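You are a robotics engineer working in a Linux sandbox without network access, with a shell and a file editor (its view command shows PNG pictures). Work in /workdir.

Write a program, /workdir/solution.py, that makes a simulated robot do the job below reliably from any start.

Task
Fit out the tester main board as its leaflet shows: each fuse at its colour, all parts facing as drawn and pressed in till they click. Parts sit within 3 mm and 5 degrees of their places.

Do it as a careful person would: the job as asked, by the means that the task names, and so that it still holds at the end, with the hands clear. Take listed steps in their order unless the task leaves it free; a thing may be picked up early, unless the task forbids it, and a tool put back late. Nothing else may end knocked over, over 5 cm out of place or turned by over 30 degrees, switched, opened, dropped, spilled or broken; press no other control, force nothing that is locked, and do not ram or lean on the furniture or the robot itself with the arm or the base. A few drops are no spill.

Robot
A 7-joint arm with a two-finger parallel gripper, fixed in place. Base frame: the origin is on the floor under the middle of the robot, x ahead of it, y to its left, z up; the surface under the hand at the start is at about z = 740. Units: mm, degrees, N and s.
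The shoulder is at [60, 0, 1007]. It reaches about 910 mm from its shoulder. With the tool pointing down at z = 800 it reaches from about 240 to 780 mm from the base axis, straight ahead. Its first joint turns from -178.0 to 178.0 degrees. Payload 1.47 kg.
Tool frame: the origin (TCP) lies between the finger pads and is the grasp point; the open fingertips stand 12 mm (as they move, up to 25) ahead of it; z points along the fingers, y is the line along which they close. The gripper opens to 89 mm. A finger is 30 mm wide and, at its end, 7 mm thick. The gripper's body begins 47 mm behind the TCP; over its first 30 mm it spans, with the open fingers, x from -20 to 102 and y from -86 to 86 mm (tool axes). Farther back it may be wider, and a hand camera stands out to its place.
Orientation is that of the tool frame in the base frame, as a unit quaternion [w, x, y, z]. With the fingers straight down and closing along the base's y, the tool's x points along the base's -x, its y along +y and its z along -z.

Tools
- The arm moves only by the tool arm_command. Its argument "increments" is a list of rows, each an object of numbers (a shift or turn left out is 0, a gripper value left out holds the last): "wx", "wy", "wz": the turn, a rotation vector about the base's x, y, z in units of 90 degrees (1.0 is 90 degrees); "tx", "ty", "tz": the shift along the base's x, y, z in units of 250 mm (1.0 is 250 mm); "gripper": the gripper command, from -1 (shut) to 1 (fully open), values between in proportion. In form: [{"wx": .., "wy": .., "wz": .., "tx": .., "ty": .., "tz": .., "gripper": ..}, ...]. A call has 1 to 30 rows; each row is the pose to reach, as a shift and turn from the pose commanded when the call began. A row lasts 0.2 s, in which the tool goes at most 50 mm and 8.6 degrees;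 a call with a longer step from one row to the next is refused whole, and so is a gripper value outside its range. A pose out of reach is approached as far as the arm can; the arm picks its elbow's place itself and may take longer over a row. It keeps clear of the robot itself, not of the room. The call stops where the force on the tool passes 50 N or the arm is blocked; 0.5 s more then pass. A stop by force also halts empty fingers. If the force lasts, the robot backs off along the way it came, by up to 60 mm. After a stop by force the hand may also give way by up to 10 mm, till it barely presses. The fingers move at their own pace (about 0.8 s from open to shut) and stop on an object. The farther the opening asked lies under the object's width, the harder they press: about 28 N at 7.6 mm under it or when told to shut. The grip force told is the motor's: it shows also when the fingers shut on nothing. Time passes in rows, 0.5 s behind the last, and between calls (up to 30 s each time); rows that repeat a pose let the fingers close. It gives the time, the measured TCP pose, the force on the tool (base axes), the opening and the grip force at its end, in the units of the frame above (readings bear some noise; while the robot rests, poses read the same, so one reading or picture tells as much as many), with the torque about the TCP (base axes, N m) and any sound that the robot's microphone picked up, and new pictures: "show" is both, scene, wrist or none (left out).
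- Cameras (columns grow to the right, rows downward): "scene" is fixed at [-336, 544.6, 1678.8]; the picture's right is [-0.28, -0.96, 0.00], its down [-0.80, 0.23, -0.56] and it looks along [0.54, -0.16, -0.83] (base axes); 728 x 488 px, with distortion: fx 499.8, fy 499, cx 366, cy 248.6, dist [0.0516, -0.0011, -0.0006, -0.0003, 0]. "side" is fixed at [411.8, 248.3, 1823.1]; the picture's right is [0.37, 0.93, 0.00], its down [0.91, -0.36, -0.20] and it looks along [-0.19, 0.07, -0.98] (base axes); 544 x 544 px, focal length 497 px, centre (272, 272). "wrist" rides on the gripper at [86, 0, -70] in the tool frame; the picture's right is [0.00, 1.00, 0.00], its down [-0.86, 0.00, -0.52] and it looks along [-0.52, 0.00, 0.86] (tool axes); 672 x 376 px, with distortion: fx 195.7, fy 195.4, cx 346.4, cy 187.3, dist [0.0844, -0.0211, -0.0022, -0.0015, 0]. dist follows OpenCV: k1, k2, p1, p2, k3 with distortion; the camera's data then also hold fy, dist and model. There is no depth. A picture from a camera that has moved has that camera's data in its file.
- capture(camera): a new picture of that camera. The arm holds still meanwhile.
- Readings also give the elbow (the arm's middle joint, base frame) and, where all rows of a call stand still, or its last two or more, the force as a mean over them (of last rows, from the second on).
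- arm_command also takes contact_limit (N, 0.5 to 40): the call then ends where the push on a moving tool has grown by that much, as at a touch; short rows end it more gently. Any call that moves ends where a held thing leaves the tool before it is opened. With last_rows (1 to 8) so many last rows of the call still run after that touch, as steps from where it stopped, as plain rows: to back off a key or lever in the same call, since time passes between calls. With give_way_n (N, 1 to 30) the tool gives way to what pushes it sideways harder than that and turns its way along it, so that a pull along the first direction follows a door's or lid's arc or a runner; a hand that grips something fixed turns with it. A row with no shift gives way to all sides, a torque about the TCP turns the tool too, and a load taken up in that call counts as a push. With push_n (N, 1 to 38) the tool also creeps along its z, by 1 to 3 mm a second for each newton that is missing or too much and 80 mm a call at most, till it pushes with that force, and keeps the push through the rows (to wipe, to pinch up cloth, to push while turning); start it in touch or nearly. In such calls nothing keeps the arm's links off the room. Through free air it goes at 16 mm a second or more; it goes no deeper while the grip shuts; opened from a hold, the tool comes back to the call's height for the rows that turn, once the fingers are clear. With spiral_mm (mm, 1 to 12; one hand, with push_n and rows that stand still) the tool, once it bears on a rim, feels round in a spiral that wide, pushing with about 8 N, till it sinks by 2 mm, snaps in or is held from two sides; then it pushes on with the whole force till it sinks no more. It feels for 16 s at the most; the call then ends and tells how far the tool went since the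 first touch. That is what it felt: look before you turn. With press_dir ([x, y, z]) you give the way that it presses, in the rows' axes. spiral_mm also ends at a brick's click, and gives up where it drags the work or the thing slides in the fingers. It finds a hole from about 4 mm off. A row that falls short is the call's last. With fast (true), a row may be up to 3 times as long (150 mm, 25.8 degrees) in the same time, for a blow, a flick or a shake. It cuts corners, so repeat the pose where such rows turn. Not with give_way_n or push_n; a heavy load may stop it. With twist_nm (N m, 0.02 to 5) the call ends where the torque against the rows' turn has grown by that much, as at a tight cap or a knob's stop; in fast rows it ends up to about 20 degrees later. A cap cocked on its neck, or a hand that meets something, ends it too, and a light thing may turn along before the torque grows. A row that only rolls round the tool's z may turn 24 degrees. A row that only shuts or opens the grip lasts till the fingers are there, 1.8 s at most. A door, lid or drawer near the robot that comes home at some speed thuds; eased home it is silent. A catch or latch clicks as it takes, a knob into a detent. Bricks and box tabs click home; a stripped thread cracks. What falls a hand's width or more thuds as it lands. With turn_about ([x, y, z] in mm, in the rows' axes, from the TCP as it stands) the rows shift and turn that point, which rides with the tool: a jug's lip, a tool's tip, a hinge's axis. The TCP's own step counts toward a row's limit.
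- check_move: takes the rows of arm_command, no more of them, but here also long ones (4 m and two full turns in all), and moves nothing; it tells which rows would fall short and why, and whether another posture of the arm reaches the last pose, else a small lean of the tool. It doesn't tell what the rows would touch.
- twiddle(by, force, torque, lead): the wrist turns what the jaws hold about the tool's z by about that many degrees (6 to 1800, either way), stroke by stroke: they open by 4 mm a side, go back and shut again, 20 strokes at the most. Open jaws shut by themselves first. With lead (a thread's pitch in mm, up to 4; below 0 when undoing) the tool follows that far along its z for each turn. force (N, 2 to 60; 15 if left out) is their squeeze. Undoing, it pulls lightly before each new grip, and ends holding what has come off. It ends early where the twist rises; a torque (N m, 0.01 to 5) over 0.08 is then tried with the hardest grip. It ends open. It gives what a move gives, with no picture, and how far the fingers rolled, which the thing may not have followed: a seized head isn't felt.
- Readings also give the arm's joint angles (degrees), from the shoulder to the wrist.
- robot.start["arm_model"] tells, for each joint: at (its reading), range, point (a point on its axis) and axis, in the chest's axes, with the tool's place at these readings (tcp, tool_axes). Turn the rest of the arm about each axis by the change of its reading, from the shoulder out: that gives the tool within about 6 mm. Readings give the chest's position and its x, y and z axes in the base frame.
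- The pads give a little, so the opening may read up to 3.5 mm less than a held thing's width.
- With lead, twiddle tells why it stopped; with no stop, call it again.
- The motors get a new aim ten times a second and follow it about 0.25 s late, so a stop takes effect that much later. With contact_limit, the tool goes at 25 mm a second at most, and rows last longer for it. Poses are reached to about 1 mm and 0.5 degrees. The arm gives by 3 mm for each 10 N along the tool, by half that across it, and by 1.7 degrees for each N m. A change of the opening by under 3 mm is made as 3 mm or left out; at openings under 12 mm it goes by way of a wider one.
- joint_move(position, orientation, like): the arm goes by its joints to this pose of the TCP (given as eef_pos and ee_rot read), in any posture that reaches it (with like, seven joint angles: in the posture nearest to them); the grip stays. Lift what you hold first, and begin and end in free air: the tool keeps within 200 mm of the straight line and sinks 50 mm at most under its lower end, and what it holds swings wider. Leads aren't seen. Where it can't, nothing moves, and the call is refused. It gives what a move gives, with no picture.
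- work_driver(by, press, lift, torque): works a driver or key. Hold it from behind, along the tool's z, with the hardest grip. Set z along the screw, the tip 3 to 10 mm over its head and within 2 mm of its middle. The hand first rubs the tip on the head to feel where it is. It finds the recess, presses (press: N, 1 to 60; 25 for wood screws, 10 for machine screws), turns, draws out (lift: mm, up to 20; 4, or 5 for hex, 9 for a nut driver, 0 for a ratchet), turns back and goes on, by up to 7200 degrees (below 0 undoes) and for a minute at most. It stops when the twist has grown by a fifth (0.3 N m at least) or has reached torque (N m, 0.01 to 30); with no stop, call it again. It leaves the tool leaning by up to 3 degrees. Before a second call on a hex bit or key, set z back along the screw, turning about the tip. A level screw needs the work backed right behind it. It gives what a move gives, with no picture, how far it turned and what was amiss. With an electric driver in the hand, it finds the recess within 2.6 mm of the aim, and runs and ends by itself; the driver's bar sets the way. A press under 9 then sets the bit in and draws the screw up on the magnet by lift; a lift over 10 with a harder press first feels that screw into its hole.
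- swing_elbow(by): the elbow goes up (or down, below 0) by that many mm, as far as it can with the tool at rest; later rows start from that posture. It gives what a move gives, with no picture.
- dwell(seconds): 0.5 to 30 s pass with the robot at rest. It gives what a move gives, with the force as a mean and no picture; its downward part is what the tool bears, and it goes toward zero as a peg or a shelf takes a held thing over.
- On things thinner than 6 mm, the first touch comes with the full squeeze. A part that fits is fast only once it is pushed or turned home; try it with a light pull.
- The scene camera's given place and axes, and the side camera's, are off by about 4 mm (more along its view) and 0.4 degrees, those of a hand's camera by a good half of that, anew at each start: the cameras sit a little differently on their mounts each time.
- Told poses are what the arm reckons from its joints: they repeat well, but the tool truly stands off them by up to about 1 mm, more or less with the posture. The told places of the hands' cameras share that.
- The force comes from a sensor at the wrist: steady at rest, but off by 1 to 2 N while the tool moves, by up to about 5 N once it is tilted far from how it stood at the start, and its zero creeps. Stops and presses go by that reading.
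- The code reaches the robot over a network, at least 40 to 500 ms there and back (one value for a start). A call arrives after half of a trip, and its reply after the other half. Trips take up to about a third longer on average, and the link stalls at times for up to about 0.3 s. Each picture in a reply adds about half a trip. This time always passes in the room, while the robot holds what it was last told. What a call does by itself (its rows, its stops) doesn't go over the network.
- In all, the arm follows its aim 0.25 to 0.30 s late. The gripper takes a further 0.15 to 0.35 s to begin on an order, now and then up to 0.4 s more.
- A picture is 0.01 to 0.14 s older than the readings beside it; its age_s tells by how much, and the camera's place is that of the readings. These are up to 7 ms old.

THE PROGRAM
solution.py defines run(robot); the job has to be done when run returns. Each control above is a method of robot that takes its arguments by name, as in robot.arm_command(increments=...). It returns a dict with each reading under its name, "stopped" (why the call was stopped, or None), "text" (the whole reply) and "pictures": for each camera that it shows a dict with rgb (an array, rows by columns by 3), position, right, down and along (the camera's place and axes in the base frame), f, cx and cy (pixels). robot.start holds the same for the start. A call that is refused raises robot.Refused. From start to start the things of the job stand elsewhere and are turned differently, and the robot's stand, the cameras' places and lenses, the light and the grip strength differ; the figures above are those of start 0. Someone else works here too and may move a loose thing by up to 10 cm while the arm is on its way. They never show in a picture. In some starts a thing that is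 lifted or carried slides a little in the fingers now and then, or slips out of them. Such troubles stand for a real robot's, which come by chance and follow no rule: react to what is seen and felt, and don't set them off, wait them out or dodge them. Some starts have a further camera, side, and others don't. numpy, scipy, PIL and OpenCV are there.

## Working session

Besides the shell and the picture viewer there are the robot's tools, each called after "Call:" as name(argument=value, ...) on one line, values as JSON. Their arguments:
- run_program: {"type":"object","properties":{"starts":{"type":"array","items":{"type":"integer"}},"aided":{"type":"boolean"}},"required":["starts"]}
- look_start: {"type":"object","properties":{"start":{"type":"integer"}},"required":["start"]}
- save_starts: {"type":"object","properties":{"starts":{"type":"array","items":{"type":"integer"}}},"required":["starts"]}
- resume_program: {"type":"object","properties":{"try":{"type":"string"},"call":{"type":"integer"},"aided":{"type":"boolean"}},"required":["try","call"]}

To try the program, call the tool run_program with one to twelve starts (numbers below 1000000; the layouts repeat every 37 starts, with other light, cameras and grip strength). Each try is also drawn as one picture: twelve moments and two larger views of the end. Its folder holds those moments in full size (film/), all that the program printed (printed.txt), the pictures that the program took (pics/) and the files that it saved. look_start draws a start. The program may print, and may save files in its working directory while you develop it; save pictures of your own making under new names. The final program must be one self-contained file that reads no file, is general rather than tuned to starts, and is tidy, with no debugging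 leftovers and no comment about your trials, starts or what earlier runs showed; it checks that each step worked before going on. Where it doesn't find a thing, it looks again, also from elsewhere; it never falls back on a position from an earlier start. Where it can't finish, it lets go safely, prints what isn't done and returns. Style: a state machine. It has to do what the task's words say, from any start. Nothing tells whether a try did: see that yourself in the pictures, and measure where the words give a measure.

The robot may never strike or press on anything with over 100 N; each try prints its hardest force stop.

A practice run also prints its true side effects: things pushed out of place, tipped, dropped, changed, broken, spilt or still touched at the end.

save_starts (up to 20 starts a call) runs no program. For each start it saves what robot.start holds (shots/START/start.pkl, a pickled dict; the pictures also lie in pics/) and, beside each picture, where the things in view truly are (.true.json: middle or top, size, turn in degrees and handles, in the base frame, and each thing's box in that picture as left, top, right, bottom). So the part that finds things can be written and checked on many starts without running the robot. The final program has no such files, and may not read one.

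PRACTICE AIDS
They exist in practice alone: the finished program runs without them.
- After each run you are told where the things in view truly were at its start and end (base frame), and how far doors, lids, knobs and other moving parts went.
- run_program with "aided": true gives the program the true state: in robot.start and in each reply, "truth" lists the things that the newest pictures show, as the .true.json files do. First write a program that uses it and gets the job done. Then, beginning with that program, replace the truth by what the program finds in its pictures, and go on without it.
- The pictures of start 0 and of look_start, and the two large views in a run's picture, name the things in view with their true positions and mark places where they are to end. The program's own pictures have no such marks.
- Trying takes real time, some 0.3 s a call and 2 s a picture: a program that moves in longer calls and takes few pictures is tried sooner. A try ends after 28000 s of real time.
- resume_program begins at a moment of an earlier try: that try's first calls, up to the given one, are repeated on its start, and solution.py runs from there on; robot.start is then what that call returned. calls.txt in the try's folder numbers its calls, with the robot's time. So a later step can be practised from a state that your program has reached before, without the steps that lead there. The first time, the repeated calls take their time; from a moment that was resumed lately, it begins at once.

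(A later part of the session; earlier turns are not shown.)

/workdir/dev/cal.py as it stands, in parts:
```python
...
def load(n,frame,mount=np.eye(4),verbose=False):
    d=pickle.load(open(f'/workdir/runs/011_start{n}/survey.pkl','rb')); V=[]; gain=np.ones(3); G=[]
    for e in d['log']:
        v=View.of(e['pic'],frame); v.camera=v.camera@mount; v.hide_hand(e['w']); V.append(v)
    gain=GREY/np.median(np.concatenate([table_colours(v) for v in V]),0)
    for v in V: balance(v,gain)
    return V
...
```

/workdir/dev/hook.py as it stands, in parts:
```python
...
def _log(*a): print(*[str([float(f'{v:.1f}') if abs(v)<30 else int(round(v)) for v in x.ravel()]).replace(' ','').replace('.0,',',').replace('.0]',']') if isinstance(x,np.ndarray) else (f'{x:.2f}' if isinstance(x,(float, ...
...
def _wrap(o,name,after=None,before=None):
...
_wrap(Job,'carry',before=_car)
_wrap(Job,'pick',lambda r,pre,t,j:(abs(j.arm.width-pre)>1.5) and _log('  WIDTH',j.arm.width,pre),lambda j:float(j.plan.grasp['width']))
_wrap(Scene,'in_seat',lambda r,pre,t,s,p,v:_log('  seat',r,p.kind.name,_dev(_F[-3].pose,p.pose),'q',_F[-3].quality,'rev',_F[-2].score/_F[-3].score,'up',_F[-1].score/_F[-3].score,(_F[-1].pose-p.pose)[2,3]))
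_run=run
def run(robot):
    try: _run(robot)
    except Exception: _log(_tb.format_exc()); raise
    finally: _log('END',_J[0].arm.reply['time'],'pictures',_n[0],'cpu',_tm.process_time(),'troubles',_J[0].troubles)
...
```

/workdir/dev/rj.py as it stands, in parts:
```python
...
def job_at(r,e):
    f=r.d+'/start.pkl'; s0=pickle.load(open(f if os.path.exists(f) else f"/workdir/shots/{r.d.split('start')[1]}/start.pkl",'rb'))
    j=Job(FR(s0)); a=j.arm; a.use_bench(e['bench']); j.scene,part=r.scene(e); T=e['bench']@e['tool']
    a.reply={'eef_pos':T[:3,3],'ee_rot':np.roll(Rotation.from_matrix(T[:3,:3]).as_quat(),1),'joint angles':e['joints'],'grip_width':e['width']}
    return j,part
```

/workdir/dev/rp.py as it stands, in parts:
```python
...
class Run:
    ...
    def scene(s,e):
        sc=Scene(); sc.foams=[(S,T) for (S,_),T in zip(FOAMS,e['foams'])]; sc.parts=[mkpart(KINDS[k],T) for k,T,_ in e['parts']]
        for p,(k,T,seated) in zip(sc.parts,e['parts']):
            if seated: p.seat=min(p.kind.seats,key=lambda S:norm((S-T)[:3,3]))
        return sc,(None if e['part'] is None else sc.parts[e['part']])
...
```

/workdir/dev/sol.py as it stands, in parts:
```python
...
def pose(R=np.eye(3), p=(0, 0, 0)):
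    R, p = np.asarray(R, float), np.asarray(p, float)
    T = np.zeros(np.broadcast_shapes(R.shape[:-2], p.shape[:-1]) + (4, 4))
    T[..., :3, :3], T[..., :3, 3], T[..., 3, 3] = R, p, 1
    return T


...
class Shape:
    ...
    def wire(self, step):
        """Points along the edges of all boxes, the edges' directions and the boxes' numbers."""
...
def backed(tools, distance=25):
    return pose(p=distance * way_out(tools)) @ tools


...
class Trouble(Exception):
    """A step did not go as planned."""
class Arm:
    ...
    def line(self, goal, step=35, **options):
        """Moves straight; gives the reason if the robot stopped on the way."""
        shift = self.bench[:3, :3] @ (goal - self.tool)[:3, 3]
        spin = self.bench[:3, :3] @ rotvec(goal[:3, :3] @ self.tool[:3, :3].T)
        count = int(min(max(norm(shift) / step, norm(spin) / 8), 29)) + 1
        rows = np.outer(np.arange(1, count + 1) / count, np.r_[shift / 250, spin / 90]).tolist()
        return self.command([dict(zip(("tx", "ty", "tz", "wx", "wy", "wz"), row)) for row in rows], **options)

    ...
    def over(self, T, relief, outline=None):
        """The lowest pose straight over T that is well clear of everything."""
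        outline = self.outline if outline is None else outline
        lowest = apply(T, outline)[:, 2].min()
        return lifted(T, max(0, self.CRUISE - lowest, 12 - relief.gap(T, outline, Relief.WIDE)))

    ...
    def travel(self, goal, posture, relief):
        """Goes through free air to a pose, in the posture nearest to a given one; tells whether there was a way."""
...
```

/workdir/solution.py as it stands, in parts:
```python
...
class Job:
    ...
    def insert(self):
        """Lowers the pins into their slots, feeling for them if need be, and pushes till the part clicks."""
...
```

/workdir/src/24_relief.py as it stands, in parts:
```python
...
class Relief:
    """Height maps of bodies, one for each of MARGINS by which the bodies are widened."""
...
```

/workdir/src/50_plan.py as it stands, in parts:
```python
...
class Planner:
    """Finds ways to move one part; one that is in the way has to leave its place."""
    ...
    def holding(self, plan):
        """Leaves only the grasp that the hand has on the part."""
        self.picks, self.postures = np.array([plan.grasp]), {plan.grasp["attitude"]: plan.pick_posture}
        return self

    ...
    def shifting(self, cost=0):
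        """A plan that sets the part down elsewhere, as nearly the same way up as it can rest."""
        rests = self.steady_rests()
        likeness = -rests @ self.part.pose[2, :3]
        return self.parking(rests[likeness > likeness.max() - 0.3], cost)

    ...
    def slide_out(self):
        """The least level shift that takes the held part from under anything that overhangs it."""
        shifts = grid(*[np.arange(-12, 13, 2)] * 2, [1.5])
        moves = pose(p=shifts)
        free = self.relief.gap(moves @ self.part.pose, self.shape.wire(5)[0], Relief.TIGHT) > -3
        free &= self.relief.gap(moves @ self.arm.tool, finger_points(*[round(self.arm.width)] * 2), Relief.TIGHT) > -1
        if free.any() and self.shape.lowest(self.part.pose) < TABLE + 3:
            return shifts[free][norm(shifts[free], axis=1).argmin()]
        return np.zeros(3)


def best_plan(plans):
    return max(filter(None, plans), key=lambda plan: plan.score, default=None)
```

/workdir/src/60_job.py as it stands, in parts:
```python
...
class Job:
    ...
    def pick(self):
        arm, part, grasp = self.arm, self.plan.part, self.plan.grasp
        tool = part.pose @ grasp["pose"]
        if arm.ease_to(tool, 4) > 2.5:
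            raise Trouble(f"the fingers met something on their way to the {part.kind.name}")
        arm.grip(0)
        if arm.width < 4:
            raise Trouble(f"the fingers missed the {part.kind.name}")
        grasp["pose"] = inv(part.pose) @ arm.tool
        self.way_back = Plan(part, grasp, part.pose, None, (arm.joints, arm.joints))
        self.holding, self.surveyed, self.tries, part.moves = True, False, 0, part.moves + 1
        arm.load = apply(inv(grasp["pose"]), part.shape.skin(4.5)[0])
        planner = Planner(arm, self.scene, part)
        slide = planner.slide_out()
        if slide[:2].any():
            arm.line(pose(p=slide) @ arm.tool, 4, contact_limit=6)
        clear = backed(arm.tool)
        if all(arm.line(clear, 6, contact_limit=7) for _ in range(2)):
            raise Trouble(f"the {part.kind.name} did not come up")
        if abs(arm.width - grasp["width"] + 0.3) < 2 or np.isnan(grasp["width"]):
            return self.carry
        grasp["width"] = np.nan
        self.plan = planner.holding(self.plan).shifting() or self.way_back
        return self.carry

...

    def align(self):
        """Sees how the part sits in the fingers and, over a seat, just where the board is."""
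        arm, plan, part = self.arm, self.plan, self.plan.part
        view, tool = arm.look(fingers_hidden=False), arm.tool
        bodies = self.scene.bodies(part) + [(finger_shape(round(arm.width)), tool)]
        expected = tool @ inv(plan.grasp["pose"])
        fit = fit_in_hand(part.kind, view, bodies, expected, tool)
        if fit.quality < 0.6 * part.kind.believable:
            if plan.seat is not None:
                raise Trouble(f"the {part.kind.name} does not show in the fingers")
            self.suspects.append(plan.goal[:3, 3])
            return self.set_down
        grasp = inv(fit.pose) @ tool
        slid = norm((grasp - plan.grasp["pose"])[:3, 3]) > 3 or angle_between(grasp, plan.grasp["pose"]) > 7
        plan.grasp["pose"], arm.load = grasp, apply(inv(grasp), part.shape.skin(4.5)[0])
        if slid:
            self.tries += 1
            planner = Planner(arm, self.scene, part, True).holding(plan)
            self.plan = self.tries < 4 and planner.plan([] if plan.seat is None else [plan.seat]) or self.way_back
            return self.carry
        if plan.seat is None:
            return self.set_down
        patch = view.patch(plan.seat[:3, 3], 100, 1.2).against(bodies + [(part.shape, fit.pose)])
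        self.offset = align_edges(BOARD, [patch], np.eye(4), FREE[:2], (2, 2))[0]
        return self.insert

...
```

View /tmp/a.png

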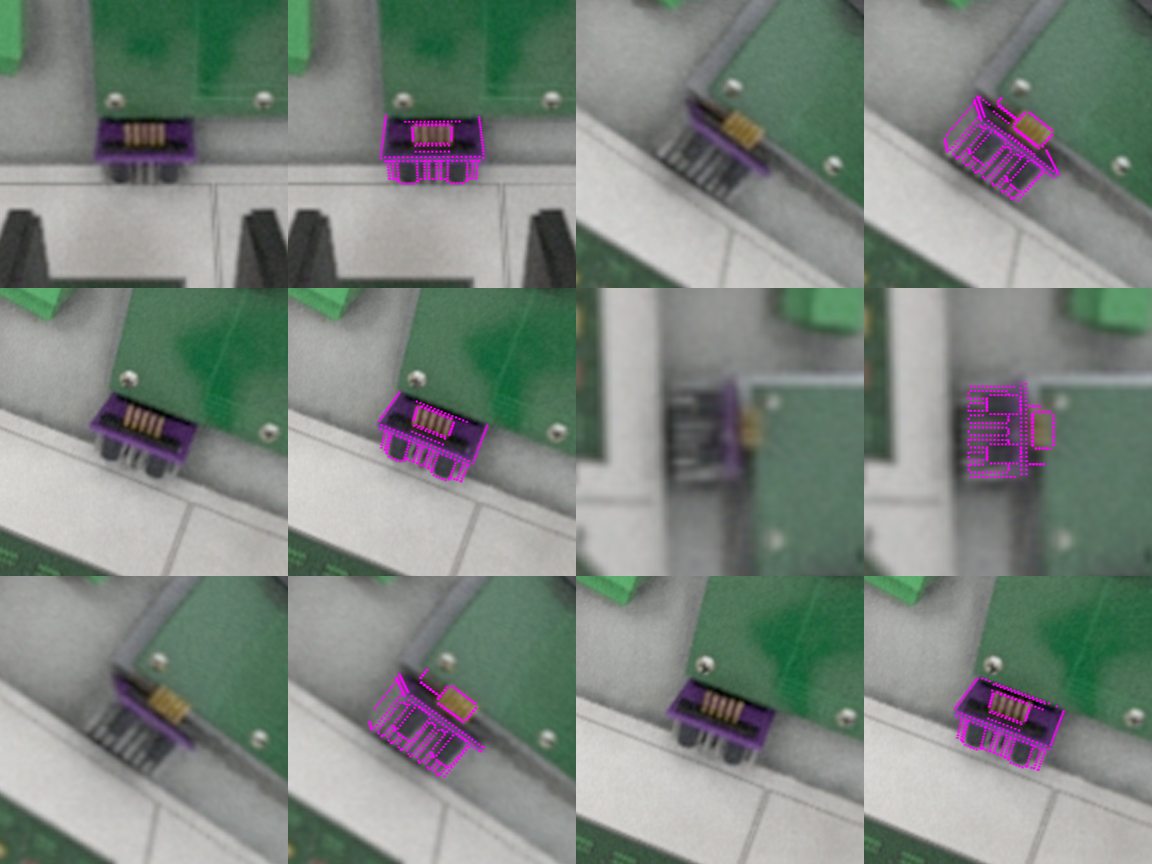

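```bash
cd /workdir; grep -h -i "refus" runs/*/calls.txt | cut -c1-330 | sort | uniq -c | sort -rn | head -8; grep -h "swing False" runs/*/log.txt | cut -c1-100 | awk '{print $3}' | sort | uniq -c; head -5 runs/027_start7/calls.txt | cut -c1-250; python3 - <<'E'
import pickle
s=pickle.load(open('/workdir/runs/027_start7/start.pkl','rb')); print(s['arm_model']['range'])
E
```

```text
      1 [-5.,-26.,94.,164.,3.,-14.,33.]
      1 [-6,20,5,126,75,51,-136]
      1 [10.,-30.,82.,164.,5.,-8.,38.]
      2 [113.,16.,2.,83.,-22.,84.,79.]
      2 [113.,16.,2.,89.,-23.,78.,80.]
      1 [113.,16.,2.,93.,-23.,74.,82.]
      2 [113.,18.,2.,73.,-22.,92.,76.]
      2 [114.,23.,2.,55.,-23.,104.,72.]
      2 [116.,15.,-2.,84.,-21.,83.,78.]
      2 [116.,15.,-2.,92.,-22.,76.,81.]
      2 [116.,16.,-2.,96.,-22.,71.,82.]
      2 [116.,17.,-2.,71.,-21.,93.,75.]
      2 [119.,10.,-5.,91.,-20.,82.,70.]
      2 [119.,11.,-6.,99.,-20.,73.,72.]
      2 [119.,13.,-6.,105.,-21.,66.,75.]
      2 [119.,15.,-6.,108.,-22.,61.,77.]
      1 [119.,17.,-3.,81.,-22.,85.,84.]
      1 [119.,17.,-3.,89.,-22.,77.,86.]
      1 [119.,17.,-3.,94.,-23.,72.,88.]
      1 [119.,17.,-6.,110.,-22.,57.,78.]
      1 [119.,19.,-3.,97.,-23.,68.,90.]
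      1 [119.,21.,-3.,100.,-24.,62.,92.]
      1 [120.,17.,-6.,85.,-21.,80.,84.]
      1 [120.,18.,-5.,74.,-21.,89.,80.]
      1 [120.,18.,-6.,92.,-22.,72.,86.]
      1 [120.,19.,-3.,68.,-22.,95.,80.]
      1 [120.,19.,-6.,96.,-22.,67.,88.]
      1 [120.,22.,-6.,100.,-23.,61.,91.]
      1 [122.,13.,-8.,88.,-20.,81.,78.]
      1 [122.,14.,-8.,97.,-21.,72.,81.]
      1 [122.,16.,-8.,102.,-22.,65.,84.]
      1 [122.,18.,-9.,105.,-22.,60.,86.]
      1 [122.,19.,-6.,96.,-23.,69.,92.]
      1 [122.,19.,-8.,93.,-22.,71.,90.]
      1 [122.,20.,-9.,107.,-23.,56.,87.]
      1 [122.,21.,-6.,100.,-23.,63.,95.]
      1 [122.,21.,-8.,96.,-22.,66.,91.]
      2 [122.,22.,-6.,101.,-24.,60.,96.]
      1 [122.,23.,-8.,100.,-23.,60.,94.]
      1 [122.,24.,-8.,100.,-23.,59.,94.]
      1 [123.,17.,-5.,84.,-22.,81.,88.]
      1 [123.,17.,-5.,92.,-22.,74.,91.]
      1 [123.,18.,-5.,73.,-21.,91.,84.]
      1 [123.,18.,-7.,86.,-21.,78.,87.]
      1 [123.,19.,-7.,75.,-21.,87.,83.]
      1 [124.,14.,-9.,87.,-21.,81.,83.]
      1 [124.,15.,-9.,96.,-21.,72.,86.]
      1 [124.,17.,-10.,101.,-22.,65.,88.]
      1 [124.,19.,-10.,104.,-22.,60.,90.]
      1 [124.,23.,-10.,106.,-23.,55.,92.]
      1 [124.,25.,-10.,107.,-24.,52.,94.]
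      1 [128.,26.,-13.,102.,-23.,55.,105.]
      4 [128.,29.,-13.,103.,-24.,52.,106.]
      1 [129.,27.,-13.,98.,-23.,57.,102.]
      5 [129.,29.,-13.,99.,-23.,54.,103.]
      1 [132.,26.,-13.,102.,-23.,56.,106.]
      2 [132.,28.,-13.,103.,-24.,53.,107.]
      5 [17.,-42.,93.,166.,4.,-5.,69.]
      1 [18.,17.,4.,138.,-37.,-30.,17.]
      1 [21.,22.,2.,138.,-31.,-35.,12.]
      1 [23.,27.,1.,138.,-28.,-38.,9.]
      1 [26.,-32.,65.,164.,10.,-1.,31.]
      3 [4.,-39.,97.,166.,7.,-13.,58.]
      2 [41.,-41.,34.,104.,-2.,70.,25.]
      1 [43,-6,9,152,-159,11,-15]
      1 [44.,-51.,36.,125.,-2.,57.,32.]
      2 [48,74,6,23,-2,120,6]
      1 [52,11,3,133,-138,11,-35]
      3 [57,5,-12,139,139,1,42]
      1 [61.,3.,-23.,133.,-137.,-23.,43.]
      1 [71,15,-2,129,-109,17,-52]
      1 [74.,16.,5.,168.,33.,-57.,1.]
      1 [75.,-10.,10.,166.,59.,-36.,-25.]
      1 [78,15,0,118,125,-25,80]
      1 [8.,-26.,80.,164.,4.,-8.,30.]
      1 [80.,3.,1.,132.,155.,-26.,-72.]
      1 [87.,1.,4.,146.,111.,-26.,-38.]
      1 [88,18,-9,122,115,-20,94]
      1 [93.,28.,-2.,161.,43.,-66.,8.]
      1 [95.,12.,-1.,163.,51.,-57.,-4.]
      1 [96.,3.,-1.,162.,59.,-52.,-14.]
      1 [98,20,-18,129,92,-16,121]
1 1.9 s arm_command
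2 4.1 s joint_move
3 4.2 s capture
4 6.3 s joint_move
5 6.4 s capture
[[-175.0, 175.0], [-116.0, 118.0], [-175.0, 175.0], [-3.0, 181.0], [-175.0, 175.0], [-95.0, 178.0], [-175.0, 175.0]]
```

```bash
cd /workdir; cat dev/ed.py; python3 - <<'E'
import re
p='/workdir/src/60_job.py'; s=open(p).read()
old=s[s.index("        planner = Planner(arm, self.scene, part)\n        slide = planner.slide_out()"):s.index("    def align(self):")]
new='''        return self.lift

    def lift(self):
        """Lifts the gripped part; where it catches under something, tries again a little to the side."""
        arm, grasp, planner = self.arm, self.plan.grasp, Planner(self.arm, self.scene, self.plan.part)
        start, height = arm.tool, 1.5
        for shift in [planner.slide_out(), *planner.sidesteps()]:
            if shift.any():
                arm.line(pose(p=(*shift, height)) @ start, 4, contact_limit=6)
            if not arm.line(backed(arm.tool), 6, contact_limit=7):
                break
            height = max(height, (arm.tool - start)[2, 3] - 2.5)
        else:
            raise Trouble(f"the {planner.part.kind.name} did not come up")
        if abs(arm.width - grasp["width"] + 0.3) > 2:
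            grasp["width"] = np.nan
            self.plan = planner.holding(self.plan).shifting() or self.way_back
        return self.carry

    def carry(self):
        plan, relief = self.plan, self.relief()
        if self.arm.travel(self.arm.over(backed(plan.goal @ plan.grasp["pose"]), relief), plan.place_posture, relief):
            return self.set_down if np.isnan(plan.grasp["width"]) or plan is self.way_back else self.align
        if plan is self.way_back:
            raise Trouble(f"there is no way to carry the {plan.part.kind.name}")
        return self.rethink

    def rethink(self):
        """Plans anew for the part in the hand; failing that, it goes back to where it lay."""
        plan, self.tries = self.plan, self.tries + 1
        planner = Planner(self.arm, self.scene, plan.part, True).holding(plan)
        self.plan = self.tries < 4 and planner.plan([] if plan.seat is None else [plan.seat]) or self.way_back
        return self.carry

'''
s=s.replace(old,new)
old=s[s.index("        if slid:\n"):s.index("        if plan.seat is None:\n            return self.set_down\n        patch")]
s=s.replace(old,"        if slid:\n            return self.rethink\n")
open(p,'w').write(s)
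p='/workdir/src/50_plan.py'; s=open(p).read()
old=s[s.index("            return shifts[free][norm(shifts[free], axis=1).argmin()]"):s.index("def best_plan")]
new='''            return shifts[free][norm(shifts[free], axis=1).argmin(), :2]
        return np.zeros(2)

    def sidesteps(self):
        """Small level shifts of the held part, those into the most open space first."""
        shifts = 5 * np.array([X, -X, Y, -Y])
        gaps = self.relief.gaps(pose(p=2 * shifts + 4 * Z) @ self.part.pose, self.shape.wire(5)[0], Relief.SNUG)
        return shifts[np.argsort((gaps < 0).sum(1)), :2]


'''
s=s.replace(old,new); open(p,'w').write(s)
p='/workdir/dev/hook.py'; s=open(p).read()
s=s.replace("_wrap(Job,'pick',lambda r,pre,t,j:(abs(j.arm.width-pre)>1.5)","_wrap(Planner,'sidesteps',lambda r,*x:_Q.__setitem__(0,r))\n_wrap(Job,'lift',lambda r,pre,t,j:j.arm.reply['time']-pre>6 and _log('  LIFT',j.arm.reply['time']-pre,_Q[0]),lambda j:j.arm.reply['time'])\n_Q=[0]\n_wrap(Job,'lift',lambda r,pre,t,j:(abs(j.arm.width-pre)>1.5)")
s=s.replace("_run=run\n","""def _jm(robot):
    f=robot.joint_move
    def g(**k):
        try: return f(**k)
        except robot.Refused as e: _log('  refused',str(e)[:260]); raise
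    robot.joint_move=g
_run=run
""").replace("    try: _run(robot)\n","    try: _jm(robot)\n    except Exception: pass\n    try: _run(robot)\n")
open(p,'w').write(s)
E
cat src/24_relief.py; cat dev/lg.py; cat dev/build.py
```

```text
import os; os.chdir('/workdir')
def sub(f,a,b,n=1):
    f=f if '/' in f else next('src/'+x for x in os.listdir('src') if x.startswith(f)); s=open(f).read(); assert a in s,(f,a); open(f,'w').write(s.replace(a,b,n))
def block(f,start,end,new):
    f=f if '/' in f else next('src/'+x for x in os.listdir('src') if x.startswith(f)); s=open(f).read(); a=s.index(start); b=s.index(end,a+1) if end else len(s); open(f,'w').write(s[:a]+new+s[b:])


# ---------------------------------------------------------------- free space

class Relief:
    """Height maps of bodies, one for each of MARGINS by which the bodies are widened."""
    MARGINS, CORNER, SIZE = (1, 3, 6, 14), np.array([-560, -480]), np.array([1240, 800])
    TIGHT, SNUG, ROOMY, WIDE = range(4)

    def __init__(self, bodies):
        self.height = np.full((len(self.MARGINS), *self.SIZE), TABLE, np.float32)
        for shape, T in bodies:
            window, height = self.tile(shape, T.tobytes())
            np.maximum(self.height[window], height, out=self.height[window])

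    @classmethod
    @lru_cache(64)
    def tile(cls, shape, packed_pose):
        T = np.frombuffer(packed_pose).reshape(4, 4)
        corners = apply(T, shape.corners)[..., :2] - cls.CORNER
        first, last = (np.clip(ends, 0, cls.SIZE).astype(int) for ends in (corners.min(1) - 2, corners.max(1) + 2))
        start, stop = np.maximum(first.min(0) - 15, 0), np.minimum(last.max(0) + 15, cls.SIZE)
        height = np.full(stop - start, TABLE, np.float32)
        for low, high, a, b in zip(shape.low, shape.high, first, last):
            above = grid(np.arange(a[0], b[0]), np.arange(a[1], b[1]), [1000]) + [*cls.CORNER, 0]
            top = 1000 - cut(low - [0.3, 0.3, 0], high + [0.3, 0.3, 0], apply(inv(T), above), -T[2, :3])[0]
            window = height[a[0] - start[0]:b[0] - start[0], a[1] - start[1]:b[1] - start[1]]
            np.maximum(window, top.reshape(b - a), out=window)
        discs = [cv2.getStructuringElement(cv2.MORPH_ELLIPSE, (2 * r + 1,) * 2) for r in cls.MARGINS]
        return np.s_[:, start[0]:stop[0], start[1]:stop[1]], np.array([cv2.dilate(height, disc) for disc in discs])

    def gaps(self, poses, points, level):
        """How far above the map each point is when it rides on each pose."""
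        points = np.c_[points, np.ones(len(points))].T.astype(np.float32)
        x, y, z = np.moveaxis(poses[..., :3, :], -2, 0).astype(np.float32) @ points
        i, j = (np.clip(v + np.float32(0.5 - corner), 0, size - 1).astype(np.int32)
                for v, corner, size in zip((x, y), self.CORNER, self.SIZE))
        return z - self.height[level].take(i * self.SIZE[1] + j)

    def gap(self, poses, points, level):
        return self.gaps(poses, points, level).min(-1)


@lru_cache(None)
def ground():
    return Relief(FIXTURES)
import sys,glob,re
"""condensed log: drops the lines of steps that went as planned"""
for d in sys.argv[1:]:
  for f in sorted(glob.glob(f'/workdir/runs/{d}*/log.txt')):
    print('=====',f.split('/')[-2]); groups=[[]]
    for l in open(f):
        if 'PLAN' in l or l.startswith(('END','SURVEY')): groups.append([])
        groups[-1].append(l.rstrip())
    ok=0
    for g in groups:
        keep=[]
        for l in g[1:] if g and 'PLAN' in g[0] else g:
            s=l.split()
            if s[0]=='confirm' and s[2]=='True' and max(map(abs,eval(s[3])))<2.5: continue
            if s[0]=='inhand' and max(map(abs,eval(s[2])))<1.5 and float(s[4])+2.5*float(s[6])>2: continue
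            if s[0]=='push' and s[1]=='True': continue
            if s[0]=='seat' and s[1]=='True': continue
            if s[0]=='swing' and s[1]=='True' and 'heard' not in l: continue
            keep.append(l.replace('np.float64','').replace('stopped in row','stop').replace(': the force on the tool chang',''))
        if keep:
            if ok: print(f'({ok} fine)'); ok=0
            print('\n'.join(x[:175] for x in ([g[0]] if 'PLAN' in g[0] else [])+keep))
        else: ok+=bool(g)
import glob,sys,os
os.chdir('/workdir')
s=''.join(open(f).read() for f in sorted(glob.glob('src/*.py'))).rstrip()+'\n'
open('dev/sol.py','w').write(s)
if '-f' in sys.argv: open('solution.py','w').write(s)
if '-d' in sys.argv: open('solution.py','w').write(s+open('dev/hook.py').read()+(sys.argv[-1] if sys.argv[-1]!='-d' else '')+'\n')
```

```bash
cd /workdir; export OMP_NUM_THREADS=1 OPENBLAS_NUM_THREADS=1; python3 dev/build.py -d && python3 -c "import ast;ast.parse(open('solution.py').read())" && cd dev && cat rj.py && cat > /tmp/x.py <<'E'
import sys; sys.path.insert(0,'/workdir/dev')
from rj import *
r=Run('027_start7'); e=r.looks[143]; j=job_at(r,e); sc,p=r.scene(e)
pl=Planner(j.arm,sc,p); print(pl.sidesteps(), pl.slide_out())
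E
python3 /tmp/x.py 2>&1 | tail
```

```text
"""offline Job from an event of a run"""
from rp import *
import os
class FR:
    Refused=KeyError
    def __init__(s,start): s.start=start
def job_at(r,e):
    f=r.d+'/start.pkl'; s0=pickle.load(open(f if os.path.exists(f) else f"/workdir/shots/{r.d.split('start')[1]}/start.pkl",'rb'))
    j=Job(FR(s0)); a=j.arm; a.use_bench(e['bench']); j.scene,part=r.scene(e); T=e['bench']@e['tool']
    a.reply={'eef_pos':T[:3,3],'ee_rot':np.roll(Rotation.from_matrix(T[:3,:3]).as_quat(),1),'joint angles':e['joints'],'grip_width':e['width']}
    return j,part
Traceback (most recent call last):
  File "/tmp/x.py", line 4, in <module>
    pl=Planner(j.arm,sc,p); print(pl.sidesteps(), pl.slide_out())
               ^^^^^
AttributeError: 'tuple' object has no attribute 'arm'
```

```bash
cd /workdir/dev; export OMP_NUM_THREADS=1 OPENBLAS_NUM_THREADS=1; sed -i 's/j=job_at(r,e); sc,p=r.scene(e)/j,p=job_at(r,e); sc=j.scene/' /tmp/x.py; python3 /tmp/x.py 2>&1 | tail
```

```text
[[ 5.  0.]
 [-5. -0.]
 [ 0.  5.]
 [-0. -5.]] [0. 0.]
```

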